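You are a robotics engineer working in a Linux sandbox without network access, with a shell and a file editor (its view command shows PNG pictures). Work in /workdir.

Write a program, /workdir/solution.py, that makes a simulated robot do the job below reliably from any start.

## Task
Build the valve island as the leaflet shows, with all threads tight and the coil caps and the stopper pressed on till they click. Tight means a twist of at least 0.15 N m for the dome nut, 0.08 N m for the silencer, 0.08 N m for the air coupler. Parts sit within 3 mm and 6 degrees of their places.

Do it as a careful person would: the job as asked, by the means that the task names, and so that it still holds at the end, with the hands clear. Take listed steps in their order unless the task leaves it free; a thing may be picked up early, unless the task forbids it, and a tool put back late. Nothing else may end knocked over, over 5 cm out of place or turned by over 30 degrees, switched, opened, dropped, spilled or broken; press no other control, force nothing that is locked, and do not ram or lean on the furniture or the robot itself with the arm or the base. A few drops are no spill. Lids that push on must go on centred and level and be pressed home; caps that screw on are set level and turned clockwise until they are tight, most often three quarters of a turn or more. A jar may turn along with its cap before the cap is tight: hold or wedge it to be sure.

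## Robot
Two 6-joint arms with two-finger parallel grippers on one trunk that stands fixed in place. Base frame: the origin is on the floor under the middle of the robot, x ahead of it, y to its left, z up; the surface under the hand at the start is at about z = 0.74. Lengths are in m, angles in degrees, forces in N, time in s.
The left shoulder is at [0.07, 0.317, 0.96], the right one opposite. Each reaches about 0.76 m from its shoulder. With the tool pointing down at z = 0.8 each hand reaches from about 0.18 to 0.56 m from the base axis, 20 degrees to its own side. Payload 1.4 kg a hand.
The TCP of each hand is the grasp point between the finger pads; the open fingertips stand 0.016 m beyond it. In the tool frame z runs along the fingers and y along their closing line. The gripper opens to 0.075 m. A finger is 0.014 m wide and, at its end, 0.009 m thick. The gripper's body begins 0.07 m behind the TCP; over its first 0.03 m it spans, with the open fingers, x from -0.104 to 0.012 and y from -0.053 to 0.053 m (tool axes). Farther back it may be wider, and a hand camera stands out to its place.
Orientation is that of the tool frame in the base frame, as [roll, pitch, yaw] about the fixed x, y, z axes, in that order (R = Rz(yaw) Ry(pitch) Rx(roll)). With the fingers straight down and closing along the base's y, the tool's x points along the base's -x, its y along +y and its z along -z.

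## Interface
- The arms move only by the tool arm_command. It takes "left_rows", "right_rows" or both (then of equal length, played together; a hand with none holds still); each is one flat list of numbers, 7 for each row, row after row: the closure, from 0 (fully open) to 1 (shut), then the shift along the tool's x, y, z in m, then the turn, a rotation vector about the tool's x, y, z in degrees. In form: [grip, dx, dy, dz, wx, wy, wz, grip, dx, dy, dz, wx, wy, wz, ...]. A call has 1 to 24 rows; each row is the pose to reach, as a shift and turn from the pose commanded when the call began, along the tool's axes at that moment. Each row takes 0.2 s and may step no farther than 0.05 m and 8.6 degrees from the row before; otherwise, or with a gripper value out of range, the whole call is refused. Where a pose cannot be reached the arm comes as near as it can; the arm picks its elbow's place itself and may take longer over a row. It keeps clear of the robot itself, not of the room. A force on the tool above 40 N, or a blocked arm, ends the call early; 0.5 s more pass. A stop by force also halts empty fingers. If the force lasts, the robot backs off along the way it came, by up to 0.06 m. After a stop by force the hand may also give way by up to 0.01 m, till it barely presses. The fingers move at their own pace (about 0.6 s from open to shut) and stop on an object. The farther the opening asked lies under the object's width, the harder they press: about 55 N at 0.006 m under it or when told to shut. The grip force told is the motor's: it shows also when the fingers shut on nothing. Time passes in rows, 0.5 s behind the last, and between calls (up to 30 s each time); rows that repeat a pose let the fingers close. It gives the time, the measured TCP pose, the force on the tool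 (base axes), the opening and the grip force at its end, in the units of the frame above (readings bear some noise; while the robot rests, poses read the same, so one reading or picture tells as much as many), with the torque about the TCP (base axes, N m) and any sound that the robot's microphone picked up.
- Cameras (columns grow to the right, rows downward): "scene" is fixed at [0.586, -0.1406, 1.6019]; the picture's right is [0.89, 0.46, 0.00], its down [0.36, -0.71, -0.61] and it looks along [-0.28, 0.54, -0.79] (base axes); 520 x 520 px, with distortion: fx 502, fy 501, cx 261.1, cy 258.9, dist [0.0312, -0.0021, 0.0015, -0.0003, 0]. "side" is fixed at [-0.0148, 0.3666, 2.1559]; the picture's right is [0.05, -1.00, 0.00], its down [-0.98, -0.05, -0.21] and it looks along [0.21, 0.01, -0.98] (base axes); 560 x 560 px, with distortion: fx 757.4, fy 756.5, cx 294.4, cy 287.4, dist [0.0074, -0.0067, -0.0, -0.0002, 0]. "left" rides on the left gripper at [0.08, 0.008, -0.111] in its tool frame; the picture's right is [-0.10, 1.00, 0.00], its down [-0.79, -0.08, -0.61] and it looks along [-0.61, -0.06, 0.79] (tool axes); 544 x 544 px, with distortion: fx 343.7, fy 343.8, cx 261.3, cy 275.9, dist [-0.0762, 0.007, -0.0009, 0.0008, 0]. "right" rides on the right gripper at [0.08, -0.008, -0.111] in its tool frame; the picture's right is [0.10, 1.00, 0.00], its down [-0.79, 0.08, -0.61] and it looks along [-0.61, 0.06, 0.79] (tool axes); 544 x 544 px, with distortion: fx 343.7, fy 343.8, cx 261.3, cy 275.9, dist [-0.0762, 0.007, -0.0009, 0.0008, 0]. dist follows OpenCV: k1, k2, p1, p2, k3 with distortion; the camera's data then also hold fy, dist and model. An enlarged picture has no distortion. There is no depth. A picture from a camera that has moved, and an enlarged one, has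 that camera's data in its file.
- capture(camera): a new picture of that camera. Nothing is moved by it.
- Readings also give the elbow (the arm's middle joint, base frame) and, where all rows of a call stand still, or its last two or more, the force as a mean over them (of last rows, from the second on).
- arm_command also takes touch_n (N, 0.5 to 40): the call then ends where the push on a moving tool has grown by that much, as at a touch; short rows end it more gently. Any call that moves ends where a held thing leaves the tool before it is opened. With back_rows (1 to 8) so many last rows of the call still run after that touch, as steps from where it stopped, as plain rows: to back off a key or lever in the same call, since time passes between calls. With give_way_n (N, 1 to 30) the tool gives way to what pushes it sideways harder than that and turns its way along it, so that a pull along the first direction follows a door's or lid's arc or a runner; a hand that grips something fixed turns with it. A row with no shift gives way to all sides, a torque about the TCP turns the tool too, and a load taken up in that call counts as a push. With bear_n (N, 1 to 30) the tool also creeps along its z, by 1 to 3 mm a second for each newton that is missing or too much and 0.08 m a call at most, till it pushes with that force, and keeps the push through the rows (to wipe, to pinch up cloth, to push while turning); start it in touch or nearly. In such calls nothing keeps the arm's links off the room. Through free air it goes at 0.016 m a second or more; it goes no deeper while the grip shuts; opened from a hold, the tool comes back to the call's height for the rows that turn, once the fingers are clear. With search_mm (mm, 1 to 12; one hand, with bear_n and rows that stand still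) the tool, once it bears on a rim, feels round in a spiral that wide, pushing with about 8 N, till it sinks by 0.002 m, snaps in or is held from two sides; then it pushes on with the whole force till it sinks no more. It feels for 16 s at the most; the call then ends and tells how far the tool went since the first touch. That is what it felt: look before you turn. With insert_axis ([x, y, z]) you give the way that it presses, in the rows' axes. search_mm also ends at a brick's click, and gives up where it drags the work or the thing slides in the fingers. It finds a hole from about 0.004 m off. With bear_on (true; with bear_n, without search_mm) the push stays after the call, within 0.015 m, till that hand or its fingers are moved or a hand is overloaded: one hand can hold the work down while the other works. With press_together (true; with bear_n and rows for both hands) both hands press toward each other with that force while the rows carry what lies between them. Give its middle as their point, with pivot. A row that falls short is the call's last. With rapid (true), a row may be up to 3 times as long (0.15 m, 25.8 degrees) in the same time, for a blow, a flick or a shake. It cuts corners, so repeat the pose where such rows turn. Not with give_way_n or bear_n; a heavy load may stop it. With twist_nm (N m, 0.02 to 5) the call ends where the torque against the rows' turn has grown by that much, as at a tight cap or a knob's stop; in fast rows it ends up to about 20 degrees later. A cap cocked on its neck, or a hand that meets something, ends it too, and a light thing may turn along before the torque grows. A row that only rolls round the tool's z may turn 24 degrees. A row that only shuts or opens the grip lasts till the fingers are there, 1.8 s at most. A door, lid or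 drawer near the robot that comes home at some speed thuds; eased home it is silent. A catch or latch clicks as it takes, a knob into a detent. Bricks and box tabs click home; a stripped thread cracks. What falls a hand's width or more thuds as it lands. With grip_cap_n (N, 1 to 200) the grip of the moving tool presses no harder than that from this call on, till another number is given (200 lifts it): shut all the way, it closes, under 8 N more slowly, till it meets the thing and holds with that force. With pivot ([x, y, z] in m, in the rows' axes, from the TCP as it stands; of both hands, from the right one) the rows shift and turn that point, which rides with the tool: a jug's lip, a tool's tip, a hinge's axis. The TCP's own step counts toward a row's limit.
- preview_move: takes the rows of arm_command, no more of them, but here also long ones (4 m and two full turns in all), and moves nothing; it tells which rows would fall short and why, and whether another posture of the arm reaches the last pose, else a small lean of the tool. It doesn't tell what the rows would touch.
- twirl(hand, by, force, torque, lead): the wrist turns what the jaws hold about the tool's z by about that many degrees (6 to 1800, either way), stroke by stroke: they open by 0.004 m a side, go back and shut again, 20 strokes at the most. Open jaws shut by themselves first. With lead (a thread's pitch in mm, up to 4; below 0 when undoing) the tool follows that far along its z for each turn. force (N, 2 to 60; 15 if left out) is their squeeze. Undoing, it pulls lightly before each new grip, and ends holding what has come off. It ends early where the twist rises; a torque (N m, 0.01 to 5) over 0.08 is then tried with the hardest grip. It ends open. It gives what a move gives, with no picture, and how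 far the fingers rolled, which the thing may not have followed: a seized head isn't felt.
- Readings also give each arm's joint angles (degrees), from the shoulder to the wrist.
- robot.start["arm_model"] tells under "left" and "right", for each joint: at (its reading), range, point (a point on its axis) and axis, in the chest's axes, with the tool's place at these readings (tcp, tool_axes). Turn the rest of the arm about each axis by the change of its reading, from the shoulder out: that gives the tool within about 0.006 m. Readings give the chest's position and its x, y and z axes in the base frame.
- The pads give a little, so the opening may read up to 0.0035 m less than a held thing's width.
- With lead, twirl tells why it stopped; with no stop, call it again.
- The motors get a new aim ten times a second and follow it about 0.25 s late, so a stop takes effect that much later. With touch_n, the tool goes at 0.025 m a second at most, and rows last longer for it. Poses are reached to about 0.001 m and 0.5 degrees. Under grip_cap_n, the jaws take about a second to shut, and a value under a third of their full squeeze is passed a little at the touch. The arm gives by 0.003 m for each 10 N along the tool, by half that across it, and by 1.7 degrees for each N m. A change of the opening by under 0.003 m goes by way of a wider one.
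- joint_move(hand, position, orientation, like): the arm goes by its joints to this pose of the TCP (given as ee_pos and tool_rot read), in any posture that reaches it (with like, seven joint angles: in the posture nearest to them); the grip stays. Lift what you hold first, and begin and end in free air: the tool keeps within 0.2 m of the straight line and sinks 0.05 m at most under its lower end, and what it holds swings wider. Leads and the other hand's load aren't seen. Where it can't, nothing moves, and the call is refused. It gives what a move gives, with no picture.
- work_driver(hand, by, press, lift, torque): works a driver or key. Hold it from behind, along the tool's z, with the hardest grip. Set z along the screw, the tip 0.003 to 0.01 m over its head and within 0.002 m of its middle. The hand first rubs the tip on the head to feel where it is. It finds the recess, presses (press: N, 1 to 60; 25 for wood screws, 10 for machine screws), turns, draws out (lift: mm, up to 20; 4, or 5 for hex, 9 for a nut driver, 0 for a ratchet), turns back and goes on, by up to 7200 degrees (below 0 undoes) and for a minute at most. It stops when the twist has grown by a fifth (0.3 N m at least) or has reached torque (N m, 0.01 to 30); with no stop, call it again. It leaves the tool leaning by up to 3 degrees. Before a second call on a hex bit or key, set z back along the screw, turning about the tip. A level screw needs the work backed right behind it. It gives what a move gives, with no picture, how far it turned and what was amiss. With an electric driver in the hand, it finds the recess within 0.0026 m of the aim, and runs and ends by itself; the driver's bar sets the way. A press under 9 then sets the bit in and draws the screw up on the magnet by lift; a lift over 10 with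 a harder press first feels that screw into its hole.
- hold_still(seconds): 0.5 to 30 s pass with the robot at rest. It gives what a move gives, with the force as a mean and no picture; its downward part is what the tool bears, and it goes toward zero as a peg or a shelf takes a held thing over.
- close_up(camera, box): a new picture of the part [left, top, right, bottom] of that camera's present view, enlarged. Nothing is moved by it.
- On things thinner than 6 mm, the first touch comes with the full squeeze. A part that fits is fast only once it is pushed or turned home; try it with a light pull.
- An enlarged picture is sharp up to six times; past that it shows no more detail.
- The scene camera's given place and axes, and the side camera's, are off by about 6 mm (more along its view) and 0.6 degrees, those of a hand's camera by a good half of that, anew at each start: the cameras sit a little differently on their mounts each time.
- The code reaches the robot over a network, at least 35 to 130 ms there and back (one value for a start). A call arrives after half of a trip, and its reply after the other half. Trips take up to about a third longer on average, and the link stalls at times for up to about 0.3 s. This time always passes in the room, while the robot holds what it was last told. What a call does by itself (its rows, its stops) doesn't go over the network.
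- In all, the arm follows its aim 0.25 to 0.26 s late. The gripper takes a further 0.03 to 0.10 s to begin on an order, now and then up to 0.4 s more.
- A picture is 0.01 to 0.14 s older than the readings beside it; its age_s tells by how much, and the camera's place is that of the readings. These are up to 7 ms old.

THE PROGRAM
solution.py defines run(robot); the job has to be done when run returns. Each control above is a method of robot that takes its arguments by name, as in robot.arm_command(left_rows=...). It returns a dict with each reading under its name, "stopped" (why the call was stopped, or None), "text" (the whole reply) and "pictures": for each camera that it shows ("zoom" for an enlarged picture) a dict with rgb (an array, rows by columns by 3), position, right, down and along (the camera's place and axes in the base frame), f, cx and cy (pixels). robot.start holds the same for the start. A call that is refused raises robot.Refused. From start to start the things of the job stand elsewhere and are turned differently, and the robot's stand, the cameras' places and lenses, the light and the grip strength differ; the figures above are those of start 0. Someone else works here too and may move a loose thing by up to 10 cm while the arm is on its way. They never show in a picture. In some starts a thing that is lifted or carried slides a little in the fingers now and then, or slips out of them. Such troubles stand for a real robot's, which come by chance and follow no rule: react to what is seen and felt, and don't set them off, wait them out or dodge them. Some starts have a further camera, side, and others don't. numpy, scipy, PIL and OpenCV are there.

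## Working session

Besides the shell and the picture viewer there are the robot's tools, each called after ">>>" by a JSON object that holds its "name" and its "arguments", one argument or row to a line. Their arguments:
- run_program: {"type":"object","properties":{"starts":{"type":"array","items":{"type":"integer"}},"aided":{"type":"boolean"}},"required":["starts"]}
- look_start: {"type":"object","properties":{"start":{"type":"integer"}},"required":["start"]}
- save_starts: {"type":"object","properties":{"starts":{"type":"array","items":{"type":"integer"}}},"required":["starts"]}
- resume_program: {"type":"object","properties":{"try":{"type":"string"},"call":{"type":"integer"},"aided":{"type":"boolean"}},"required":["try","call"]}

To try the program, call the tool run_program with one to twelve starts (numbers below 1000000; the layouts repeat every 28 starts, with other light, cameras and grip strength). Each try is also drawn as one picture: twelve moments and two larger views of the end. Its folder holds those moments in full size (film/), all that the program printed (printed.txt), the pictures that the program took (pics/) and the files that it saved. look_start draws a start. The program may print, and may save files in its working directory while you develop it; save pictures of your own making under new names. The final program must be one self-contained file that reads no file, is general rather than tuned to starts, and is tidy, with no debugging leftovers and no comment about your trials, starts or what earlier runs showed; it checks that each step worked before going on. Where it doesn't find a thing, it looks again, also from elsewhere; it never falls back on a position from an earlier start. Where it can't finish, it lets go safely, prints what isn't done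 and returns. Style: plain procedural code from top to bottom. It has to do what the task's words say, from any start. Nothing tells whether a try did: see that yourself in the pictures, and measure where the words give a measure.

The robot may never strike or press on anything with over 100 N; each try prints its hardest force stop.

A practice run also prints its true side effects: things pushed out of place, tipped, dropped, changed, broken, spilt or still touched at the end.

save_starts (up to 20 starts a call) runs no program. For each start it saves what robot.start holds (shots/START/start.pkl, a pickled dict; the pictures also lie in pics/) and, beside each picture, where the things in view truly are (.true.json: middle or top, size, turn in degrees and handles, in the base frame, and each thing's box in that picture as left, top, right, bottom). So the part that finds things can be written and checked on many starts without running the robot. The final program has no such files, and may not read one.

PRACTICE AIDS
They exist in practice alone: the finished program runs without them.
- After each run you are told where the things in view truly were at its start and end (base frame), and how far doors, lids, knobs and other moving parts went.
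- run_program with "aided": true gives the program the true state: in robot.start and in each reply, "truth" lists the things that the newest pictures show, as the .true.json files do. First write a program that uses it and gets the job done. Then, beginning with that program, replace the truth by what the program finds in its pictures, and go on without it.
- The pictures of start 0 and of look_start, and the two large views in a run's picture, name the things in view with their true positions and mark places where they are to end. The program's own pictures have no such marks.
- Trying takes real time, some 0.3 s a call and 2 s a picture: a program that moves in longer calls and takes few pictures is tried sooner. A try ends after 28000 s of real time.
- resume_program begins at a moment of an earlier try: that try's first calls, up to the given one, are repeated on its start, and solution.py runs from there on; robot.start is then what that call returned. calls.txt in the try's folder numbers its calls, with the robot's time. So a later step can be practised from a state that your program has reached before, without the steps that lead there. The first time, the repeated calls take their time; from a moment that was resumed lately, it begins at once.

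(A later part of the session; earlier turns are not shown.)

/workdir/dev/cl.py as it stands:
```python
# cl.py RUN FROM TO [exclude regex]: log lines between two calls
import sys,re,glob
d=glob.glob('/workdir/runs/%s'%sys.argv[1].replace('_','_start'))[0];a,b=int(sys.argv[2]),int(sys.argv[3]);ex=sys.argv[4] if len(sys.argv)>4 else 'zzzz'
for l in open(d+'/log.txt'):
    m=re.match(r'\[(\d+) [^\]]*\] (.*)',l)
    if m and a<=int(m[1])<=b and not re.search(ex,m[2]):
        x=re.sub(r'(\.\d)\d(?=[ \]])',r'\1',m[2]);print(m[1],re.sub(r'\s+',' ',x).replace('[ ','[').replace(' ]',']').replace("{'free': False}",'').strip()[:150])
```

```bash
cd /workdir; cat src/k_handling.py src/f_motion.py
```

```text
# ---------------------------------------------------------------- taking and putting down

LEAST_RATE = 0.05 * DEG / MM


def glide(cell, hand, poses, opening=None, last=4 * MM):
    """Moves the tool through true poses on straight lines, slowing down toward the last one."""
    postures, start = [], tool_pose(cell, hand)
    for end in poses:
        gap = unshift(inverse(start) @ end)
        postures += straight(cell, hand, start, end, paced(norm(gap[:3]) + 0.2 * norm(gap[3:]), 8 * MM, 0.03, last if end is poses[-1] else 0.02))
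        start = end
    return drive(cell, hand, [row(q, opening) for q in postures + postures[-1:]])


def run_in(cell, hand, goal, heights):
    """Joint readings at some distances before a pose, on a straight way along which no joint stands still.

    A joint that keeps turning one way keeps its friction, so the error seen at one stop holds for the next.
    """
    J = jacobian(hand, joints_for(cell, hand, goal))
    way = (goal - backed_off(goal, 1.0))[:3, 3]
    rates = np.linalg.solve(J, np.r_[way, 0, 0, 0])
    rates[[0, 2, 5]] = np.array([1, np.sign(rates[2]), -1]) * np.maximum(abs(rates[[0, 2, 5]]) * [0, 1, 0], LEAST_RATE)
    rates[[1, 3, 4]] = np.linalg.solve(J[:3, [1, 3, 4]], way - J[:3, [0, 2, 5]] @ rates[[0, 2, 5]])
    turning = J[3:] @ rates
    poses = [backed_off(goal, h) for h in heights]
    poses = np.array([pose(shift([0, 0, 0, *-turning * max(h, 0)])[:3, :3] @ T[:3, :3], T[:3, 3]) for h, T in zip(heights, poses)])
    return joints_for(cell, hand, poses, np.sign(rates))


def arrive(cell, hand, goal, height, opening=None, without=()):
    """Travels to the stop at a height before a pose."""
    first, *rest = run_in(cell, hand, goal, height + np.array([16, 8, 3, 0]) * MM)
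    travel(cell, hand, first, opening, without, rest)


def close_in(cell, hand, goal, height, free=True):
    """Goes on toward a pose till a height before it, taking up any error on the way."""
    arm = cell.arms[hand]
    now = norm((tool_pose(cell, hand) - goal)[:3, 3])
    k = paced(max(now - height, MM), 6 * MM, 10 * MM, 3 * MM)
    first, *rest = run_in(cell, hand, goal, [now, *now + (height - now) * k])
    taken_up = np.minimum(k * max(1, (now - height) / max(now - 2 * MM, MM)), 1)
    postures = [q + (arm.q - first) * (1 - share) for q, share in zip(rest, taken_up)]
    return drive(cell, hand, [row(q) for q in postures + postures[-1:]], free)


def bear_down(cell, hand, goal, force):
    """Lowers the tool slowly to a pose, and presses down there."""
    start = tool_pose(cell, hand)
    postures = straight(cell, hand, start, goal, paced(norm((goal - start)[:3, 3]), 3 * MM, 4 * MM, 3 * MM))
    push = np.r_[-force * UP, 0, 0, 0]
    return drive(cell, hand, [row(q) for q in postures] + [row(postures[-1], push=push * k) for k in (0.5, 1, 1)], free=False)


def work_fingers(cell, hand, opening, force=None):
    """Opens or shuts the fingers where they are; shut, they press with the force."""
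    options = {} if force is None else {"grip_cap_n": float(force)}
    rows = [float(np.clip(1 - opening / FULL_OPENING, 0, 1)), 0, 0, 0, 0, 0, 0]
    cell.arms[hand].opening = opening
    for attempt in range(2):
        reply = cell.robot.arm_command(**{hand + "_rows": rows}, **options)
        take_readings(cell, reply)
        if not reply["stopped"]:
            return
        lose_aim(cell, hand)


def others_than(cell, thing):
    return [other for other in cell.things if other is not thing]


def measure_part(cell, view, thing):
    """Finds the followed part in a view."""
    least = 0.25 if thing.kind == "coupler" else 0.4
    fit = measure(cell, view, MODELS[thing.kind], lambda x: part_pose(cell, x), others_than(cell, thing), least)
    thing.pose = part_pose(cell)
    return fit


def view_part(cell, hand, thing, margin):
    """An enlarged picture of the followed part."""
    thing.pose = part_pose(cell)
    return shoot(cell, hand, middle_of(thing), MODELS[thing.kind].radius + margin)


def held_pose(cell):
    return cell.part_start @ shift(cell.x[PART])


def loosen_grip(cell, doubt):
    """Admits that the held part may have slid between the pads."""
    frame = tool_pose(cell, cell.holder) @ pose(p=0.5 * TIP * UP)
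    loosen_part(cell, frame, doubt * np.array([1, 0.1, 1, 10, 50, 10]))


def find_in_hand(cell, view, thing):
    """Measures the held part, allowing for ever larger slides if it isn't where it was."""
    for doubt in (0, 1.5 * MM, 5 * MM):
        loosen_grip(cell, doubt)
        if measure_part(cell, view, thing):
            cell.arms[cell.holder].load = apply(held_pose(cell), body_balls(thing.kind)[:, :3])
            return
    raise RuntimeError(f"the {thing.kind} is not in the fingers as it was")


def follow(cell, thing):
    """Has the filter follow a loose part from its last known place."""
    spin = min(3 * MM / MODELS[thing.kind].radius, 0.3) if MODELS[thing.kind].symmetry != ROUND or thing.pose[2, 2] < 0.9 else 0.01
    level = abs(apply(thing.pose, MODELS[thing.kind].corners)[:, 2].min() - TABLE) < 1.5 * MM and not crowded(thing, cell.things)
    set_part(cell, thing.pose, [4 * MM, 4 * MM, 0.3 * MM, 0.005, 0.005, spin] if level else [4 * MM, 4 * MM, 2.5 * MM, 0.07, 0.07, spin])


def note_grip(cell, hand, place):
    """Tells the filter that the fingers have drawn the part to their middle and, if its width says so, squared it."""
    reframe_part(cell, hand)
    askew = np.arccos(min(abs(held_pose(cell)[1, :3] @ place.axis), 1))
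    frame = pose(tool_pose(cell, hand)[:3, :3], apply(part_pose(cell), place.point))
    loosen_part(cell, frame, [0.7 * MM + 5 * MM * askew, 3 * MM, 0.4 * MM + 5 * MM * askew, 4 * DEG + askew / 2, DEG + askew / 4, 10 * DEG + askew / 2])
    doubt = 0.6 * DEG + askew * (0.4 if cell.arms[hand].width > place.width + MM else 0.05)

    def misfit(x):
        held = cell.part_start @ shift(x[PART])
        return np.array([apply(held, place.point)[1], held[0, :3] @ place.axis, held[2, :3] @ place.axis])
    learn(cell, misfit, np.diag(np.array([0.3 * MM, doubt, doubt]) ** -2.0))


def depth_of(thing, tool):
    """How far under a part's top the fingertips stand at a tool pose."""
    return apply(thing.pose, MODELS[thing.kind].corners)[:, 2].max() - apply(tool, TIP * UP)[2]


def best_opening(cell, thing, tool, width):
    """The opening that leaves the fingers most room between a part and all that is round it."""
    openings, columns = np.minimum(width + np.arange(6, 25, 3) * MM, FULL_OPENING), obstacles(cell, [thing])
    gaps = np.array([min(clearance(columns, tool[None], balls)[0], above_table(tool[None], balls)[0] + 7 * MM)
                     for balls in map(hand_balls, openings)])
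    return openings[(np.exp((width - openings) / (6 * MM)) + np.exp(-gaps / (3 * MM))).argmin()]


def hover_over(cell, plan):
    """Brings the open fingers over a part and measures it; tells whether the planned grasp still suits it."""
    hand, thing, grasp = plan.hand, plan.thing, plan.grasp
    for attempt in range(3):
        goal = thing.pose @ grasp.tool
        arrive(cell, hand, goal, max(HOVER, depth_of(thing, goal) + 12 * MM), best_opening(cell, thing, goal, grasp.opening))
        follow(cell, thing)
        if not measure_part(cell, view_part(cell, hand, thing, 0.018), thing):
            cell.things = others_than(cell, thing)
            take_stock(cell, shoot(cell, hand))
            return False
        gap = unshift(inverse(goal) @ thing.pose @ grasp.tool)
        cost = pose_costs(cell, hand, (thing.pose @ grasp.tool)[None], grasp.opening + 6 * MM, obstacles(cell, [thing]))
        if cost == np.inf and norm(gap[:3]) > 2 * MM:
            return False
        if norm(gap[:3]) < 7 * MM and norm(gap[3:]) < 6 * DEG:
            return True
    return False


def reach_grip(cell, hand, goal, place, slack=3.5 * MM):
    """Lowers the open fingers round a part and corrects where they end; for a flat part they come down on its support."""
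    beyond = 0 if place.floor else -3 * MM
    close_in(cell, hand, goal, beyond, bool(place.floor))
    for attempt in range(5):
        miss = (tool_pose(cell, hand) - goal)[:3, 3]
        if norm(miss @ goal[:3, :3] * [1, 0.7, 1]) < (2.5 + 0.3 * attempt) * MM or not place.floor:
            break
        if attempt < 4 and cell.arms[hand].force[2] < 4:
            glide(cell, hand, [goal], last=2 * MM)
    if miss[2] > slack:
        raise RuntimeError("the fingers are held up on their way down")


def shut_on(cell, hand, thing, place, widest=0.0):
    """Grips a part, and checks its width."""
    work_fingers(cell, hand, 0, place.force)
    if not place.width - 2.8 * MM < cell.arms[hand].width < max(place.width, widest) + 4.5 * MM:
        raise RuntimeError(f"the fingers missed the {thing.kind}")


def take(cell, plan):
    """Grips a part, a nut above its flange, and lifts it; gives False where it turns out to lie otherwise than planned."""
    hand, thing, grasp = plan.hand, plan.thing, plan.grasp
    thing.pose, cell.handled = plan.start, thing
    cell.tried.append(plan.start @ grasp.tool)
    if not hover_over(cell, plan):
        return False
    close_in(cell, hand, thing.pose @ grasp.tool, 12 * MM)
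    measure_part(cell, view_part(cell, hand, thing, 0.01), thing)
    reach_grip(cell, hand, thing.pose @ grasp.tool, grasp.site, 9 * MM)
    opening = cell.arms[hand].opening
    shut_on(cell, hand, thing, grasp.site, grasp.opening)
    if thing.kind == "nut" and cell.arms[hand].width > grasp.site.width + 1.3 * MM and thing.pose[2, 2] > 0.9:
        higher = moved(tool_pose(cell, hand), 2.5 * MM * UP)
        work_fingers(cell, hand, opening)
        glide(cell, hand, [higher], last=2 * MM)
        shut_on(cell, hand, thing, grasp.site, grasp.opening)
    note_grip(cell, hand, grasp.site)
    glide(cell, hand, [backed_off(tool_pose(cell, hand), HOVER)], last=0.015)
    find_in_hand(cell, view_part(cell, hand, thing, 0.008), thing)
    cell.tried.pop()
    return True


def let_go(cell, hand, thing):
    """Opens the fingers a little and draws them up, clear of the part; the robot may have eased its aim meanwhile."""
    arm, tool = cell.arms[hand], tool_pose(cell, hand)
    reframe_part(cell, None)
    thing.pose, arm.load = part_pose(cell), np.zeros((0, 3))
    work_fingers(cell, hand, best_opening(cell, thing, tool, arm.width) * 0.7 + arm.width * 0.3)
    arm.lag_doubt[:3, :3] += 0.15 * AIM_LOST[:3, :3]
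    glide(cell, hand, [backed_off(tool, max(depth_of(thing, tool) + 12 * MM, 25 * MM))], last=0.015)


def put_aside(cell, thing, later_costs=None):
    """Sets the held part down, upright if its grip allows, on a free spot that later_costs(spots, columns) favours."""
    hand, columns = cell.holder, obstacles(cell, [thing])
    spots = free_spots(cell, thing.kind, columns)
    onward = later_costs(spots, columns) if later_costs else np.zeros(12 * len(spots))
    release = plan_release(cell, hand, thing, inverse(held_pose(cell)), cell.arms[hand].width, spots, onward, columns)
    if release.cost == np.inf:
        release.pose = release.rest = moved(thing.pose, UP * (TABLE - apply(thing.pose, MODELS[thing.kind].corners)[:, 2].min() + 5 * MM))
    for attempt in range(2):
        arrive(cell, hand, release.pose @ inverse(held_pose(cell)), 20 * MM, without=[thing])
        before = held_pose(cell)
        loosen_grip(cell, 0.3 * MM)
        find_in_hand(cell, view_part(cell, hand, thing, 0.008), thing)
        if norm(unshift(inverse(before) @ held_pose(cell))[3:]) < 5 * DEG:
            break
    close_in(cell, hand, release.pose @ inverse(held_pose(cell)), -2 * MM, False)
    let_go(cell, hand, thing)
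    thing.pose = moved(release.rest, (thing.pose - release.pose)[:3, 3] * [1, 1, 0])


# ---------------------------------------------------------------- moving the soft arms
#
# A joint rests off its command by a bias and by its friction. A second filter learns both for each arm,
# with the shifts that the controller adds to its aim, and each row is commanded that much beyond its goal.

LAG_USUAL = np.r_[np.zeros(15), np.array([0.33, 0.6, 0.45, 0.62, 0.62, 0.52]) * DEG, np.array([0.06, 0.05, 0.1]) * DEG]
LAG_DOUBT = np.r_[np.full(3, 5 * MM), np.full(3, 0.5 * DEG), np.array([0.1, 0.3, 0.3, 0.3, 0.3, 0.3, 0.06, 0.1, 0.5]) * DEG,
                  np.array([0.12, 0.35, 0.25, 0.2, 0.2, 0.2, 0.03, 0.04, 0.1]) * DEG]
LAG_LIMIT = np.r_[np.full(6, np.inf), np.full(6, 1.3 * DEG), 2.5 * LAG_DOUBT[12:]]
AIM_LOST = np.diag(np.r_[np.full(3, 10 * MM), np.full(3, 1.5 * DEG)]) ** 2
AIM_SCATTER = np.diag(np.r_[0.5 * MM, 0.5 * MM, 0.75 * MM, np.full(3, 0.15 * DEG)]) ** 2
PRESLIDING = 0.13 * DEG
WRIST_DELAY = np.array([0, 0, 0, 1, 1, 1]) * 0.4
SETTLING_TIME = 1.15
NO_PUSH = np.zeros(6)
FREE_AIR_FORCE = 11


def lag_terms(q, lean):
    """The lag of each joint behind its command is this matrix times the arm's lag parameters."""
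    load = np.diag(weight_torque(q))[:, 1:4]
    return np.hstack([np.zeros((6, 6)), np.eye(6), load, -np.diag(lean), -abs(load) * np.reshape(lean, (6, 1))])


def new_arm(hand, start):
    q = joints_read(start, hand)
    return Record(q=q, aim=forward(hand, q), lean=np.zeros(6), run_in=np.zeros(6),
                  opening=FULL_OPENING, width=start[hand + "_gripper_width"], easy_elbow=40 * DEG,
                  lag=LAG_USUAL.copy(), lag_doubt=np.diag(LAG_DOUBT) ** 2, mount=camera_mount(hand),
                  force=np.zeros(3), moment=np.zeros(3), calibrated=False, load=np.zeros((0, 3)))


def aim_gap(arm, hand, lean):
    """How far the aim that would explain the joints' rest lies from the supposed one, along and about the base axes."""
    implied = forward(hand, arm.q - lag_terms(arm.q, lean) @ arm.lag)
    return np.r_[(implied - arm.aim)[:3, 3], unshift(implied @ inverse(arm.aim))[3:]]


def learn_lag(arm, hand, free):
    """Compares where the joints came to rest with their command, and judges from that which way they lean."""
    J, gap = jacobian(hand, arm.q), aim_gap(arm, hand, arm.lean)
    to_joints = np.linalg.pinv(J, 0.01)
    friction = -lag_terms(arm.q, np.ones(6))[:, 15:] @ arm.lag[15:]
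    A = np.hstack([np.eye(6), J @ lag_terms(arm.q, arm.lean)[:, 6:]])
    noise = AIM_SCATTER + J @ np.diag(0.05 * DEG + friction * np.exp(-arm.run_in / (0.35 * DEG))) ** 2 @ J.T
    if free and gap @ np.linalg.solve(A @ arm.lag_doubt @ A.T + noise, gap) > 20:
        free = (abs(to_joints @ aim_gap(arm, hand, np.zeros(6))) > friction + 0.5 * DEG).any()
        arm.lag_doubt[:3, :3] += AIM_LOST[:3, :3] * (1 if free else 0.04)
        arm.lag_doubt[:6, :6] += np.diag(gap ** 2) * free
    if free:
        gain = arm.lag_doubt @ A.T @ np.linalg.inv(A @ arm.lag_doubt @ A.T + noise)
        arm.lag = np.clip(arm.lag + gain @ gap, LAG_USUAL - LAG_LIMIT, LAG_USUAL + LAG_LIMIT)
        arm.lag_doubt = arm.lag_doubt - gain @ A @ arm.lag_doubt
        arm.aim = pose(shift(arm.lag[:6])[:3, :3] @ arm.aim[:3, :3], arm.aim[:3, 3] + arm.lag[:3])
        arm.lag[:6] = 0
    felt = np.clip(-to_joints @ aim_gap(arm, hand, np.zeros(6)) / np.maximum(friction, 0.1 * DEG), -1, 1)
    arm.run_in = arm.run_in * free
    arm.lean = np.where(arm.run_in > 0.6 * DEG, arm.lean, felt)


def take_readings(cell, reply):
    cell.clock = reply["clock"] - time.process_time()
    cell.sounds += reply["text"].partition("heard:")[2].partition("\n")[0]
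    for hand, arm in cell.arms.items():
        q = joints_read(reply, hand)
        age_calibration(cell, hand, norm(q - arm.q))
        arm.q, arm.width = q, reply[hand + "_gripper_width"]
        arm.force = np.array(reply.get(hand + "_mean force", reply[hand + "_ft_force"]))
        arm.moment = np.array(reply[hand + "_moment"])


def lose_aim(cell, hand):
    """After a stop, or a move that the robot made by itself, its aim is only known to be near the tool."""
    arm = cell.arms[hand]
    arm.lean, arm.run_in = np.zeros(6), np.zeros(6)
    arm.aim = forward(hand, arm.q - lag_terms(arm.q, arm.lean) @ arm.lag)
    arm.lag_doubt[:6, :6] += AIM_LOST


def trouble(arm, text):
    """The mishap for a move that went wrong; an arm that was stretched out at the time will shun that more."""
    if arm.q[2] < STRETCHED:
        arm.easy_elbow = min(arm.easy_elbow + 5 * DEG, 55 * DEG)
    return RuntimeError(text)


def row(q, opening=None, push=NO_PUSH):
    """One row of a move: joint readings to reach, the fingers' opening, and a force and torque to exert."""
    return Record(q=q, opening=opening, push=push)


def drive(cell, hand, rows, free=True, **options):
    """Plays rows; free tells that they end touching nothing. Gives whether twist_nm ended them; other stops are mishaps."""
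    arm = cell.arms[hand]
    q, lean, run_in, last, opening = arm.q, arm.lean, arm.run_in, arm.aim, arm.opening
    steps = []
    for r in rows:
        step = r.q - q
        run_in = np.where(step * lean >= 0, run_in, 0) + abs(step)
        q, lean = r.q, np.clip(lean + step / PRESLIDING, -1, 1)
        command = q - lag_terms(q, lean) @ arm.lag + WRIST_DELAY * step * (r is not rows[-1])
        if r.push.any():
            command = command + jacobian(hand, q).T @ r.push / STIFFNESS
        goal = forward(hand, np.clip(bent(command, max(command[2], LOWEST[2])), LOWEST, HIGHEST))
        opening = opening if r.opening is None else r.opening
        gap = unshift(inverse(last) @ goal)
        n = int(max(norm(gap[:3]) / 0.049, norm(gap[3:]) / (8.5 * DEG))) + 1
        steps += [(last @ shift(gap * (k + 1) / n), opening) for k in range(n)]
        last = goal
    travel = norm(q - arm.q)
    for some in np.array_split(range(len(steps)), (len(steps) + 23) // 24):
        numbers, back, began = [], inverse(arm.aim), cell.clock
        for goal, opening in steps[some[0]:some[-1] + 1]:
            x = unshift(back @ goal)
            numbers += [np.clip(1 - opening / FULL_OPENING, 0, 1), *x[:3], *(x[3:] / DEG)]
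        reply = cell.robot.arm_command(**{hand + "_rows": [float(x) for x in numbers]}, **options)
        take_readings(cell, reply)
        way = (goal - arm.aim)[:3, 3]
        carry = np.eye(len(arm.lag))
        carry[:3, 3:6] = np.cross(way, np.eye(3))
        arm.lag_doubt = carry @ arm.lag_doubt @ carry.T
        arm.aim, arm.opening = goal, opening
        if reply["stopped"] or "out of reach" in reply["text"]:
            lose_aim(cell, hand)
            if "twist_nm" in options and reply["stopped"] and "left the tool" not in reply["stopped"]:
                return True
            raise trouble(arm, reply["stopped"] or "a pose was out of reach")
        cell.extra = cell.clock - began - 0.2 * len(numbers) / 7
        if cell.extra > SETTLING_TIME:
            arm.lag_doubt[:3, :3] += np.eye(3) * min(MM + 0.03 * norm(way), 0.01) ** 2
    arm.lean, arm.run_in = lean, run_in
    arm.lag_doubt += np.diag(np.r_[np.full(3, 0.2 * MM), np.zeros(3), np.full(6, 0.08 * DEG * np.sqrt(travel + 0.02)), np.zeros(12)]) ** 2
    learn_lag(arm, hand, free and arm.force[2] < 3 and norm(arm.force) < FREE_AIR_FORCE)
    return False


def straight(cell, hand, start, end, steps):
    """Joint readings along a straight line between two true tool poses; steps are fractions of the way."""
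    turning = unshift(inverse(start) @ end)[3:]
    poses = np.array([pose(start[:3, :3] @ shift([0, 0, 0, *turning * k])[:3, :3], start[:3, 3] + (end - start)[:3, 3] * k)
                      for k in [0.0, *steps]])
    lean = np.clip(np.diff(joints_for(cell, hand, poses), axis=0) / PRESLIDING, -1, 1)
    return list(joints_for(cell, hand, poses[1:], lean))


def paced(length, first, top, last):
    """Fractions of a way for rows whose steps grow from first up to top and shrink again to last."""
    marks, step = [0.0], first / 2
    while marks[-1] < length:
        step = min(2 * step, top, max(last, (length - marks[-1]) / 2.2))
        marks.append(marks[-1] + step)
    return np.array(marks[1:] or [1.0]) / (marks[-1] or 1.0)


def swing(hand, start, end):
    """Joint readings on the direct way between two postures, one for each row."""
    poses = [forward(hand, start + (end - start) * k / 6) for k in range(7)]
    gaps = np.array([unshift(inverse(a) @ b) for a, b in zip(poses, poses[1:])])
    n = int(6 * max(norm(gaps[:, :3]).max() / 0.045, norm(gaps[:, 3:]).max() / (7.8 * DEG))) + 1
    if min(start[2], end[2]) < STRETCHED:
        n = max(n, int(abs(end[2] - start[2]) / (5 * DEG)) + 1)
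    return [start + (end - start) * (k + 1) / n for k in range(n)]
```

```bash
cd /workdir; python dev/cl.py 032_81 740 895 'drive|measure|shut' | cut -c1-170 | head -60; python dev/cl.py 032_81 1000 1214 'drive|measure|shut|STOCK|WORK|RECOV|STOP' | cut -c1-120 | head -30; cat src/j_grasps.py
```

```text
740 seat off [-0.6 -0.5 16.9] [-0.6 0.7 0.6] F [-1.1 -0.1 0.6] M [0.0 0.0 0.0] w 17.0
742 seat off [-1.2 1.5 5.5] [0.2 0.0 -0.1] F [0.5 0.4 1.1] M [0.0 -0.0 0.0] w 17.0
742 ENTERED cap tries 4 off [-0.2 0.6 6.1] [-0.0 -0.2 -0.1] F [0.5 0.4 1.1] M [0.0 -0.0 0.0] w 17.0
743 HEARD snap
748 CHECK cap [0.0 0.3 0.6] [-0.5 -0.1 -0.0] manifold [-3.8 1.1 0.3]
748 DONE cap
748 WORK cap [0. 25.]
748 plan cap right cost 3.7 w 18 tilt 35 cap [395. -215. -0.] up [-0. -0. 1.]
759 seat off [-2. -1.7 33.6] [-1.5 2.2 2.2] F [-0.2 -0.5 0.8] M [0. -0.0 0.0] w 17.2
761 seat off [-0.7 1.3 20.0] [-0.3 0.9 0.8] F [0.3 -0.8 1.1] M [-0.0 0.0 -0.0] w 17.2
764 seat off [-1.2 1.2 4.5] [0.1 -0.1 -0.1] F [-0.1 -0.2 1.4] M [-0.0 -0.0 0.0] w 17.2
764 ENTERED cap tries 1 off [-0.4 0.2 5.0] [-0.0 -0.3 -0.2] F [-0.1 -0.2 1.4] M [-0.0 -0.0 0.0] w 17.2
765 HEARD snap
770 CHECK cap [-0.1 0.1 0.5] [-0.0 -0.4 -0.0] manifold [-3.4 1.3 0.2]
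770 DONE cap
770 WORK cap [46. 25.]
770 plan cap right cost 3.4 w 18 tilt 25 cap [379. -333. -0.] up [0. 0. 1.]
781 seat off [-0.8 -1.1 31.4] [-1.4 2.6 1.4] F [-1.2 0.5 1.4] M [-0.0 0.0 0.0] w 17.3
783 seat off [-1.8 2.1 20.4] [-0.3 1.2 0.7] F [0.4 -0.1 0.3] M [0. 0. 0.0] w 17.3
785 seat off [-1.0 1.9 4.3] [-0.0 -0.1 0.1] F [-0.6 0. 0.6] M [0.0 0.0 0.0] w 17.3
785 ENTERED cap tries 1 off [-0.1 0.6 5.3] [-0.3 -0.3 0.] F [-0.6 0. 0.6] M [0.0 0.0 0.0] w 17.3
786 HEARD snap
791 CHECK cap [-0.0 0.1 0.4] [-0.1 -0.3 -0.0] manifold [-2.9 1.2 0.3]
791 DONE cap
791 WORK silencer [118. -22.]
791 plan silencer right cost 5.7 w 17 tilt 35 silencer [559. -114. -0.] up [0. 0. 1.]
802 seat off [-0.5 0.2 29.0] [-0.7 2.9 -0.1] F [-0.5 0. 0.4] M [0.0 -0.0 0.0] w 15.9
804 seat off [-1.3 -1.7 14.2] [-0.7 1.3 -0.1] F [-0.3 -0.7 0.4] M [0.0 0.0 0.0] w 15.9
806 seat off [-0.7 -0.2 4.1] [0.1 -0.1 0.1] F [-0.4 -1.3 5.] M [0.0 0.0 0.0] w 15.9
806 ENTERED silencer tries 1 off [-0.2 -0.0 4.3] [0.1 -0.2 0.1] F [-0.4 -1.3 5.] M [0.0 0.0 0.0] w 15.9
807 turned 50 total 50 twist 0.2 False off [-0.5 1.4 2.4] [0.2 -0.2] F [2.3 0.5 1.9] M [0. 0.1 0.0] w 15.9
808 PULL rose 0.2 F [0.9 1.5 -7.9]
810 stroke right angle 110 tilt 28 w 14 manifold [-3.7 1.0 0.2]
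815 turned 110 total 160 twist 0.1 False off [4.4 -0.4 -0.5] [0.0 -0.6] F [-1.5 -2.6 2.3] M [0.1 -0.0 0.0] w 13.4
817 stroke right angle 110 tilt 28 w 14 manifold [-5.7 1.1 0.4]
823 turned 110 total 271 twist 0.1 False off [3.9 1.8 -0.2] [0.2 -0.4] F [-0.9 -2.1 2.5] M [0.0 0.0 0.0] w 13.7
825 stroke right angle 110 tilt 28 w 14 manifold [-6.4 0.5 0.4]
831 turned 111 total 381 twist 0.1 False off [3.7 0.8 -0.1] [0.0 -0.5] F [-1.6 -2.8 0.6] M [0.1 -0.0 0.0] w 13.4
833 stroke right angle 110 tilt 28 w 14 manifold [-6.2 0.5 0.4]
839 turned 110 total 492 twist 0.1 False off [4.3 0.0 0.4] [0.0 -0.6] F [-0.7 -1.4 1.9] M [0. 0.0 0.] w 13.3
841 stroke right angle 110 tilt 28 w 14 manifold [-5.9 0.6 0.4]
847 turned 111 total 602 twist 0.1 False off [3.3 0.9 -0.4] [0.2 -0.1] F [-1.7 -3.5 1.6] M [0.2 -0.1 0.0] w 12.7
849 stroke right angle 100 tilt 28 w 14 manifold [-6.1 0.8 0.4]
855 turned 100 total 703 twist 0.1 False off [3.9 0.0 -0.6] [0.0 -0.6] F [-0.6 -2.5 2.2] M [0.1 0.0 0.0] w 13.2
857 stroke right angle 110 tilt 28 w 14 manifold [-6.3 1.1 0.4]
862 turned 111 total 813 twist 0.0 False off [3.3 0.1 -0.3] [0.0 -0.4] F [-2.1 -3. 2.2] M [0.1 -0.1 0.0] w 13.5
864 stroke right angle 100 tilt 28 w 14 manifold [-6.2 0.9 0.4]
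870 turned 25 total 838 twist 0.0 True off [0.3 0.3 -0.] [0.1 0.4] F [-1. -1.7 1.6] M [0.3 0.0 -0.0] w 13.5
872 stroke right angle 10 tilt 0 w 17 manifold [-6.2 1.1 0.4]
878 turned 7 total 845 twist 0.1 False off [-0.7 0.2 0.2] [0.0 0.0] F [1.9 0.4 1.8] M [-0.0 0.0 0.] w 15.4
880 stroke right angle 10 tilt 12 w 17 manifold [-5.2 -0.9 0.5]
885 turned 7 total 852 twist 0.1 False off [-0.0 -0.2 -0.3] [-0. -0.2] F [2.3 0.9 2.1] M [-0.0 0.0 0.0] w 15.6
887 stroke right angle 20 tilt 28 w 17 manifold [-5.1 -1.8 0.5]
893 turned 14 total 866 twist 0.1 False off [0.6 1.4 0.2] [0.0 0.0] F [2.7 0.2 0.9] M [0.0 0.0 0.0] w 15.5
895 stroke right angle 10 tilt 28 w 17 manifold [-7.0 0.0 0.6]
1009 stroke right angle 100 tilt 28 w 14 manifold [-4.0 0.2 0.3]
1015 turned 2 total 1085 twist 0.0 True off [0.1 -1.4 -0.7] [-0.1 0.1] F [-1.8 0.2 -0.6] M [0.0 -0.0 -0.1] w 12.0
1017 stroke right angle 10 tilt 15 w 17 manifold [-5.0 0.9 0.5]
1020 MISHAP RuntimeError('the fingers are held up on their way down') in ['screw_in', 'grip_seated', 'reach_grip']
1030 stroke right angle 100 tilt 28 w 14 manifold [-3.8 0.2 0.5]
1036 turned 2 total 1086 twist 0.0 True off [0.2 -0.8 -0.6] [0.0 0.1] F [-1.7 -0.5 -0.4] M [0.0 0.0 -0.2] w 11.9
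1038 stroke right angle 10 tilt 15 w 17 manifold [-5.6 1.0 0.2]
1041 MISHAP RuntimeError('the fingers are held up on their way down') in ['screw_in', 'grip_seated', 'reach_grip']
1051 stroke right angle 100 tilt 28 w 14 manifold [-4.3 0.5 0.3]
1057 turned 2 total 1089 twist 0.0 True off [0.3 -0.4 -0.0] [0.0 -0.0] F [-2. -0.1 -1.2] M [-0.0 0. -0.1] w 12.5
1059 stroke right angle 10 tilt 15 w 17 manifold [-6.1 1.2 0.1]
1062 MISHAP RuntimeError('the fingers are held up on their way down') in ['screw_in', 'grip_seated', 'reach_grip']
1072 stroke right angle 100 tilt 28 w 14 manifold [-4.2 -0.0 0.4]
1078 turned 14 total 1102 twist 0.0 True off [1.4 0.5 -0.3] [0.3 -0.3] F [-0.2 0.3 -1.3] M [0.0 0.1 -0.1] w 13.3
1080 stroke right angle 20 tilt 28 w 17 manifold [-5.4 1.5 0.1]
1085 MISHAP RuntimeError('the fingers are held up on their way down') in ['screw_in', 'grip_seated', 'reach_grip']
1096 stroke right angle 100 tilt 28 w 14 manifold [-4.2 0.5 0.2]
1102 turned 2 total 1104 twist 0.0 True off [0.2 -0.3 -0.3] [-0.1 0.0] F [-1.5 -0.6 1.] M [-0.0 0.0 -0.1] w 12.4
1104 stroke right angle 10 tilt 15 w 17 manifold [-6.2 1.1 0.0]
1107 MISHAP RuntimeError('the fingers are held up on their way down') in ['screw_in', 'grip_seated', 'reach_grip']
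1117 stroke right angle 100 tilt 28 w 14 manifold [-3.8 0.5 0.3]
1123 turned 3 total 1107 twist 0.0 True off [0.2 -0.8 -0.7] [0.1 0.0] F [-1.2 0.6 -2.2] M [0.0 0.0 -0.1] w 11.9
1125 stroke right angle 10 tilt 15 w 17 manifold [-3.7 0.4 0.4]
1128 MISHAP RuntimeError('the fingers are held up on their way down') in ['screw_in', 'grip_seated', 'reach_grip']
1138 stroke right angle 100 tilt 28 w 14 manifold [-3.5 0.1 0.2]
1144 turned 3 total 1110 twist 0.0 True off [0.8 -0.4 -0.7] [-0.0 -0.1] F [-0.5 -0.4 -2.7] M [0.0 0.2 -0.1] w 12.7
1146 stroke right angle 10 tilt 15 w 17 manifold [-6.1 1.4 -0.0]
1149 MISHAP RuntimeError('the fingers are held up on their way down') in ['screw_in', 'grip_seated', 'reach_grip']
1159 stroke right angle 100 tilt 28 w 14 manifold [-4.1 0.4 0.2]
1165 turned 3 total 1113 twist 0.0 True off [0.7 0.0 -0.7] [0.1 -0.0] F [-1. -0.1 -2.2] M [0.1 0.1 -0.1] w 13.0


# ---------------------------------------------------------------- choosing grasps
#
# A part goes to its seat in one grasp where that suits both ends. Otherwise it is taken
# in any way that works, and set down upright on a free spot from which a good grasp is open.

TIP = 16 * MM
HOVER = 35 * MM
TIP_CORNERS = np.array([[x, y, TIP] for x in (-6 * MM, 6 * MM) for y in (-0.5, 0.5)])


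def site(point, line, width, floor, force=30, cost=0.0):
    """Where a part is gripped: the point, the closing line's angle about z, the width, the tips' lowest height."""
    return Record(point=np.array(point) * MM, axis=turn(2, line * DEG)[:, 0], width=width * MM, floor=floor * MM, force=force, cost=cost)


SITES = {
    "gasket": [site((0, 0, 1.5), 90, 48, 0, 20), site((0, 0, 1.5), 0, 24, 0, 20, 1.0)],
    "valve": [site((0, 3, 21), 0, 22, 10)],
    "bar": [site((0, 0, 4), 90, 16, 1, 40)],
    "nut": [site((0, 0, 5.5), 90, 10, 3.5)],
    "coil": [site((0, 0, 18), 0, 22, 9)],
    "cap": [site((0, 0, 7), 0, 18, 2.5)],
    "silencer": [site((0, 0, 11), 90, 17, 9)],
    "coupler": [site((0, 0, 31), 0, 21.8, 20)],
    "stopper": [site((0, 0, 21), 0, 15, 16)],
}
TILT_COST = {"gasket": 4, "valve": 1, "bar": 3, "nut": 6, "coil": 1, "cap": 2, "silencer": 6, "coupler": 6, "stopper": 2}


def grasp_at(place, side, tilt):
    """The tool's pose in the part's frame, with its y along one side of the closing line and tilted about that."""
    R = np.c_[np.cross(side * place.axis, UP), side * place.axis, UP] @ turn(1, -tilt) @ FINGERS_DOWN
    G = pose(R, place.point - R[:, 2] * (7 + 7 * abs(tilt)) * MM)
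    return moved(G, UP * max(place.floor - apply(G, TIP_CORNERS)[:, 2].min(), 0))


GRASPS = {kind: [Record(site=place, tool=grasp_at(place, side, tilt), opening=place.width, cost=place.cost + TILT_COST[kind] * abs(tilt))
                 for place in places for side in (1, -1)[:1 + (MODELS[kind].symmetry == 1)] for tilt in np.array([-22, -12, 0, 12, 25, 35]) * DEG]
          for kind, places in SITES.items()}


def copies(repeats):
    """The turns about z under which a part stays the same."""
    return np.array([pose(turn(2, angle)) for angle in np.arange(repeats or 24) * 2 * np.pi / (repeats or 24)])


def backed_off(poses, distance):
    """Tool poses drawn back from a part: upward between the fingers, or along them where they point toward the platform."""
    back, line = -poses[..., :3, 2], poses[..., :3, 1]
    upward = UP - line * line[..., 2:] * (abs(line[..., 2:]) > 0.15)
    near = (poses[..., 0, 3] < 0.21) & (abs(poses[..., 1, 3]) < 0.48) & (back[..., 0] > 0)
    poses = poses.copy()
    poses[..., :3, 3] += distance * np.where(near[..., None], back, upward / norm(upward)[..., None])
    return poses


def table_gaps(poses, balls):
    """The hand's room over the table at each pose; the fingertips may touch it."""
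    return np.where(above_table(poses, balls * [1, 1, 1, 0]) > -3 * MM, above_table(poses, balls[balls[:, 2] < -0.015]) + 2 * MM, -1)


def pose_costs(cell, hand, poses, opening, columns, lift=HOVER):
    """How awkward each tool pose is, along with the way to it; infinite where it cannot be had."""
    balls = hand_balls(opening)
    q, above = joints_for(cell, hand, poses), joints_for(cell, hand, backed_off(poses, lift))
    room = np.minimum(room_in_joints(q), room_in_joints(above))
    good = np.flatnonzero((room > 0) & (q[:, 0] * SIDE[hand] > -80 * DEG))
    gaps = np.full(len(poses), -1.0)
    gaps[good] = table_gaps(poses[good], balls)
    good = np.flatnonzero(gaps > -1.5 * MM)
    gaps[good] = np.minimum(gaps[good], clearance(columns, poses[good], balls))
    near = (gaps > -1.5 * MM) & (poses[:, 0, 3] < 0.36)
    gaps[near] = np.minimum(gaps[near], np.minimum(gap_to_itself(hand, q[near]), gap_to_itself(hand, above[near])) / 2)
    good = gaps > -1.5 * MM
    costs = np.full(len(poses), np.inf)
    costs[good] = (3 * np.exp(-gaps[good] / (3 * MM)) + 3 * np.exp(-room[good] / (8 * DEG)) + 0.15 * q[good, 5] ** 2
                   + 1.2 * np.exp((cell.arms[hand].easy_elbow - np.minimum(q, above)[good, 2]) / (12 * DEG)))
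    return costs


def mixed_costs(cell, hand, tools, openings, columns, lift=HOVER):
    """The costs of tool poses whose openings differ along the first axis."""
    openings = np.round(np.asarray(openings) / (2 * MM)) * 2 * MM
    costs = np.empty(tools.shape[:-2])
    for opening in np.unique(openings):
        some = openings == opening
        costs[some] = pose_costs(cell, hand, tools[some].reshape(-1, 4, 4), opening, columns, lift).reshape(costs[some].shape)
    return costs


def grasp_costs(cell, hand, kind, poses, margin, columns, lift=HOVER):
    """The cost of the hand's pose for each good grasp (rows) with the part at each pose (columns), and those poses."""
    tools = poses @ np.array([grasp.tool for grasp in GRASPS[kind]])[:, None]
    return mixed_costs(cell, hand, tools, [grasp.opening + 2 * margin for grasp in GRASPS[kind]], columns, lift), tools


def repeat_costs(cell, tools):
    """A charge on tool poses like those at which something has failed."""
    return sum(2.5 * np.exp(-norm((tools - failed)[..., :3, 3]) / 0.04 - ((tools - failed)[..., :3, :3] ** 2).sum((-1, -2)) / 1.5)
               for failed in cell.tried)


def going_costs(cell, hand, tools):
    """What it costs to go and grip at some tool poses."""
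    return 0.3 * norm(joints_for(cell, hand, tools) - cell.arms[hand].q) + repeat_costs(cell, tools)


def seating_costs(cell, hand, seat, columns):
    """The cost of each good grasp at a seat, and the part's best pose there in the manifold's frame."""
    poses = seat.pose @ copies(ROUND if seat.kind in THREADED else MODELS[seat.kind].symmetry)
    costs, tools = grasp_costs(cell, hand, seat.kind, manifold_pose(cell) @ poses, 2.5 * MM, columns, seat.entry + 30 * MM)
    costs += repeat_costs(cell, tools)
    if seat.kind in THREADED:
        costs = np.mean([np.roll(costs, k, 1) for k in range(5)], 0)
    return costs.min(1) + [grasp.cost for grasp in GRASPS[seat.kind]], poses[costs.argmin(1)]


def working_hands(cell):
    return [hand for hand, arm in cell.arms.items() if arm.calibrated]


def plan_direct(cell, thing, seat):
    """The best single grasp from a part's place to its seat."""
    columns, starts = obstacles(cell, [thing]), thing.pose @ copies(MODELS[thing.kind].symmetry)
    plans = []
    for hand in working_hands(cell):
        costs, tools = grasp_costs(cell, hand, thing.kind, starts, 5 * MM, columns)
        back, goals = seating_costs(cell, hand, seat, columns)
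        costs += going_costs(cell, hand, tools) + back[:, None]
        k, copy = np.unravel_index(costs.argmin(), costs.shape)
        plans.append(Record(cost=costs.min(), hand=hand, thing=thing, grasp=GRASPS[thing.kind][k], start=starts[copy], seat=goals[k]))
    return min(plans, key=lambda plan: plan.cost)


# ---------------------------------------------------------------- moving a part to a better place

SKIN_STEP = 2 * MM
RELAY_COST = 2.5
LYING_COST = 25


def skin_of(shape):
    """Points all over a part's outside; for each the closing line through it, and the part's width and middle along that."""
    counts = np.ceil(np.ptp(shape.corners, axis=0) / SKIN_STEP - 0.1)
    grid = np.stack(np.meshgrid(*[np.arange(n) - (n - 1) / 2 for n in counts]), -1).reshape(-1, 3) * SKIN_STEP + shape.middle
    points, axes = [], []
    for solid in shape.solids:
        heights = grid @ solid.normals.T - solid.offsets
        k, face = np.nonzero((heights > -SKIN_STEP) & (heights.max(1, keepdims=True) <= 0))
        normals = solid.normals[face]
        on_face = grid[k] - normals * heights[k, face][:, None]
        bare = np.all([((on_face + 0.3 * MM * normals) @ s.normals.T - s.offsets).max(1) > 0 for s in shape.solids], 0)
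        bare &= (on_face @ solid.normals.T - solid.offsets).max(1) < 0.01 * MM
        points += list(on_face[bare])
        axes += [n if abs(n[2]) > 0.99 else n * [1, 1, 0] / norm(n[:2]) for n in normals[bare]]
    points, axes = np.array(points), np.array(axes)
    spans = [((points - p) @ axis)[norm(np.cross(points - p, axis)) < 2.5 * MM] for p, axis in zip(points, axes)]
    low, high = np.array([[span.min(), span.max()] for span in spans]).T
    return Record(points=points, axes=axes, widths=high - low, middles=points + axes * (low + high)[:, None] / 2, centre=points.mean(0))


SKINS = {kind: skin_of(MODELS[kind]) for kind in SITES}


def releases_of(kind):
    """The attitudes in which a part may be let go, those in which it then settles, and what each costs."""
    shape, centre = MODELS[kind], SKINS[kind].centre
    foot = shape.corners[shape.corners[:, 2] < 0.5 * MM] - centre
    ways = [(np.eye(4), np.eye(4), 0.0)]
    for way, share in itertools.product(copies(12)[:, :3, 0], (0.4, 0.7, 1)):
        edge = (foot @ way).max()
        lean = share * min(0.7 * np.arctan2(edge, centre[2]), np.arcsin(min(8 * MM / edge, 1)))
        ways.append((resting(shape, UP * np.cos(lean) - way * np.sin(lean)), np.eye(4), 4 * share ** 2))
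    for copy, up in itertools.product(copies(shape.symmetry or 12), shape.lying):
        rest = resting(shape, copy[:3, :3] @ up)
        ways.append((rest, rest, LYING_COST * (1 - rest[2, 2])))
    return Record(poses=np.array([way[0] for way in ways]), rests=np.array([way[1] for way in ways]), costs=np.array([way[2] for way in ways]))


RELEASES = {kind: releases_of(kind) for kind in SITES}


def release_costs(kind, tools, opening):
    """The cost of each way to let go (columns) of a part that is held with some tool poses in its frame (rows)."""
    poses = (pose(p=TABLE * UP) @ RELEASES[kind].poses @ tools[:, None]).reshape(-1, 4, 4)
    gaps = np.full(len(poses), -1.0)
    steep = poses[:, 2, 2] < -0.35
    gaps[steep] = table_gaps(poses[steep], hand_balls(opening + 8 * MM))
    costs = np.where(gaps > 0, 3 * np.exp(-abs(gaps) / (4 * MM)) + 2 * (1 + poses[:, 2, 2]), np.inf)
    return costs.reshape(len(tools), -1) + RELEASES[kind].costs


def strew_grasps(random, thing, count):
    """Random tool poses round a part that keep the fingertips over its support; some stand askew to the faces they grip."""
    skin, T = SKINS[thing.kind], thing.pose
    k = random.choice(np.flatnonzero((abs(skin.axes @ T[2, :3]) < 0.6) & (abs(skin.widths - 0.029) < 0.023)), count)
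    R = Rotation.from_euler("ZYX", random.uniform([-180, -68, -45], [180, 48, 45], (count, 3)), degrees=True).as_matrix() @ FINGERS_DOWN
    axes = skin.axes[k] @ T[:3, :3].T
    turning = np.cross(R[:, :, 1], axes * np.sign((axes * R[:, :, 1]).sum(1))[:, None])
    turning /= np.sinc(np.arcsin(np.minimum(norm(turning), 1)) / np.pi)[:, None]
    askew = np.minimum(np.clip(random.uniform(-25, 50, count), 0, 42) * DEG, norm(turning))
    rest = turning * (askew / norm(turning))[:, None]
    openings = skin.widths[k] + askew * random.uniform(8 * MM, 26 * MM, count)
    tools, squared = np.tile(np.eye(4), (2, count, 1, 1))
    tools[:, :3, :3] = Rotation.from_rotvec(turning - rest).as_matrix() @ R
    squared[:, :3, :3] = Rotation.from_rotvec(turning).as_matrix() @ R
    middles = apply(T, skin.middles[k])
    tools[:, :3, 3] = middles - (tools[:, :3, :3] @ random.uniform([-3 * MM, 0, 5 * MM], [3 * MM, 0, 14 * MM], (count, 3))[..., None])[..., 0]
    floors = (tools[:, 2, 3] + TIP * tools[:, 2, 2] - 6 * MM * abs(tools[:, 2, 0]) - (openings / 2 + 6 * MM) * abs(tools[:, 2, 1])
              - apply(T, MODELS[thing.kind].corners)[:, 2].min())
    tools[:, :3, 3] += (backed_off(tools, 1.0) - tools)[:, :3, 3] * (np.maximum(-floors, 0) / np.sqrt(1 - tools[:, 2, 1] ** 2))[:, None]
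    squared[:, :3, 3] = middles + Rotation.from_rotvec(rest).apply(tools[:, :3, 3] - middles)
    return Record(k=k, tools=tools, squared=squared, askew=askew, openings=openings, floors=floors)


def between_fingers(points, tools, margin):
    """For each tool pose, where points lie along its closing line; zero for those beside the fingers."""
    x, y, z = ((points - tools[:, None, :3, 3]) @ tools[:, :3, :3]).T
    heel = np.interp(z, [-44 * MM, 0, TIP], [-95 * MM, -14 * MM, -6 * MM])
    return (y * ((z < TIP - 0.3 * MM + margin) & (x < 6 * MM + margin) & (x > heel - margin))).T


def rough_grasps(cell, hand, thing, count, columns):
    """The best few of many random grasps that bite well and let the part be set down."""
    skin, many = SKINS[thing.kind], strew_grasps(cell.random, thing, count)
    points, widths, own = apply(thing.pose, skin.points), skin.widths[many.k], inverse(thing.pose)
    lever = norm(np.cross(skin.middles - skin.centre, skin.axes))[many.k]
    costs = (mixed_costs(cell, hand, many.tools, many.openings + 8 * MM, columns) + going_costs(cell, hand, many.tools)
             + 11 * many.askew + 1.5 * (1 + many.tools[:, 2, 2]) + lever / 0.025)
    order, grasps = np.argsort(costs)[:min(np.isfinite(costs).sum(), 1200)], []
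    for some in [order[first:first + 100] for first in range(0, len(order), 100)]:
        held, half = between_fingers(points, many.squared[some], 0), widths[some, None] / 2
        met = held * (between_fingers(points, backed_off(many.tools[some], 1.5 * MM * (thing.kind != "gasket")), 0) != 0)
        area = np.minimum((met > half - MM).sum(1), (met < MM - half).sum(1)) * SKIN_STEP ** 2
        passed = np.max([abs(between_fingers(points, backed_off(many.tools[some], d), 2 * MM)).max(1) for d in (0, 9 * MM)], 0)
        area *= 4 if thing.kind == "gasket" else 1
        good = (area > 10 * MM ** 2) & (abs(held) < half + 1.2 * MM).all(1) & (passed < many.openings[some] / 2 + 1.5 * MM)
        for k, bite in zip(some[good], area[good]):
            place = Record(point=skin.middles[many.k[k]], axis=skin.axes[many.k[k]], width=widths[k],
                           floor=many.floors[k] * (many.floors[k] > MM), force=20 if thing.kind == "gasket" else 50)
            grasp = Record(site=place, tool=own @ many.tools[k], squared=own @ many.squared[k], opening=many.openings[k],
                           cost=costs[k] + 70 * MM ** 2 / bite)
            grasp.promise = grasp.cost + release_costs(thing.kind, grasp.squared[None], place.width).min()
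            grasps.append(grasp)
    return sorted((grasp for grasp in grasps if grasp.promise < np.inf), key=lambda grasp: grasp.promise)[:6]


def free_spots(cell, kind, columns):
    """Poses at some places amid the things on the table, well apart, with room round them and within easy reach."""
    count, tried = (24, 1500) if kind == "bar" else (9, 500)
    places = table_places(cell.bench, (-0.42, 0.42), (-0.08, 0.24), 0.015)
    reach = np.array([norm((places - shoulder(hand))[:, :2]) for hand in working_hands(cell)])
    merits = np.minimum(gap_to(columns, places + [0, 0, 2 * MM]), 0.08) - 0.25 * abs(reach - 0.38).min(0)
    merits += 0.015 * (reach.max(0) < 0.5) - (places[:, 0] < 0.25) + 0.005 * cell.random.random(len(places))
    inside = (places[:, :2] @ cell.ground[:, :2].T + cell.ground[:, 2]).max(1) < -0.035
    spots = []
    for place in places[inside][np.argsort(-merits[inside])[:tried]]:
        if len(spots) < count and all(norm(place - spot) > 0.07 for spot in spots):
            spots.append(place)
    return np.array([pose(p=spot) @ copies(12) for spot in spots])


def body_balls(kind):
    """Points all over a part's outline, as balls without size."""
    solids = MODELS[kind].solids
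    points = [np.linspace(a, b, int(norm(b - a) / (8 * MM)) + 2)[1:] for s in solids for ring in (s.a, s.b)
              for a, b in zip(ring[::1 + len(ring) // 8], np.roll(ring[::1 + len(ring) // 8], 1, 0))]
    return np.c_[np.vstack(points), np.zeros(sum(map(len, points)))]


def onward_costs(cell, seat, spots, columns):
    """What it will cost to bring a part to a seat from each of some upright poses."""
    costs = np.min([(grasp_costs(cell, hand, seat.kind, spots.reshape(-1, 4, 4), 5 * MM, columns)[0]
                     + seating_costs(cell, hand, seat, columns)[0][:, None]).min(0) for hand in working_hands(cell)], 0)
    repeats = MODELS[seat.kind].symmetry or 12
    return np.minimum(np.tile(costs.reshape(len(spots), repeats, -1).min(1), repeats).ravel(), 20)


def plan_release(cell, hand, thing, tool, width, spots, onward, columns):
    """Where to let go of a part that is held with a tool pose in its frame; one that has to lie is laid with its top toward the arm."""
    spots, ways = spots.reshape(-1, 4, 4), RELEASES[thing.kind]
    first = release_costs(thing.kind, tool[None], width)[0]
    best = Record(cost=np.inf)
    for k in np.argsort(first)[:12]:
        if first[k] + onward.min() + 2 < best.cost:
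            poses, rests = spots @ ways.poses[k], spots @ ways.rests[k]
            inward = (shoulder(hand) - rests[:, :3, 3]) * [1, 1, 0]
            gaps = clearance(columns, rests, body_balls(thing.kind))
            costs = (first[k] + pose_costs(cell, hand, poses @ tool, width + 8 * MM, columns) + 2 * norm((poses - thing.pose)[:, :3, 3])
                     + np.where(gaps > 8 * MM, 3 * np.exp(-abs(gaps) / (8 * MM)), np.inf)
                     + np.where(rests[:, 2, 2] > 0.9, onward, onward.min() + 4 - 4 * (rests[:, :3, 2] * inward).sum(1) / norm(inward)))
            if costs.min() < best.cost:
                best = Record(cost=costs.min(), pose=poses[costs.argmin()], rest=rests[costs.argmin()])
    return best


def plan_relay(cell, thing, later_costs):
    """The best grasp with which to set a part down on a spot that later_costs(spots, columns) favours."""
    columns = obstacles(cell, [thing])
    spots = free_spots(cell, thing.kind, columns)
    onward = later_costs(spots, columns)
    best = Record(cost=np.inf)
    for count in (2000, 12000, 60000):
        for hand in working_hands(cell):
            for grasp in rough_grasps(cell, hand, thing, count, columns):
                if RELAY_COST + grasp.promise + onward.min() < best.cost:
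                    cost = RELAY_COST + grasp.cost + plan_release(cell, hand, thing, grasp.squared, grasp.site.width, spots, onward, columns).cost
                    best = min(best, Record(cost=cost, hand=hand, thing=thing, grasp=grasp, start=thing.pose, seat=None), key=lambda plan: plan.cost)
        if best.cost < onward.min() + np.log(count) + 2:
            break
    return best


def plan_move(cell, things, seat):
    """The cheapest next move that brings one of some like parts to a seat or nearer to it, or None."""
    best = min((plan_direct(cell, thing, seat) for thing in things), key=lambda plan: plan.cost)
    for thing in things:
        if best.cost > (RELAY_COST + 4 if best.seat is not None else 14):
            best = min(best, plan_relay(cell, thing, functools.partial(onward_costs, cell, seat)), key=lambda plan: plan.cost)
    return best if best.cost < np.inf else None
```

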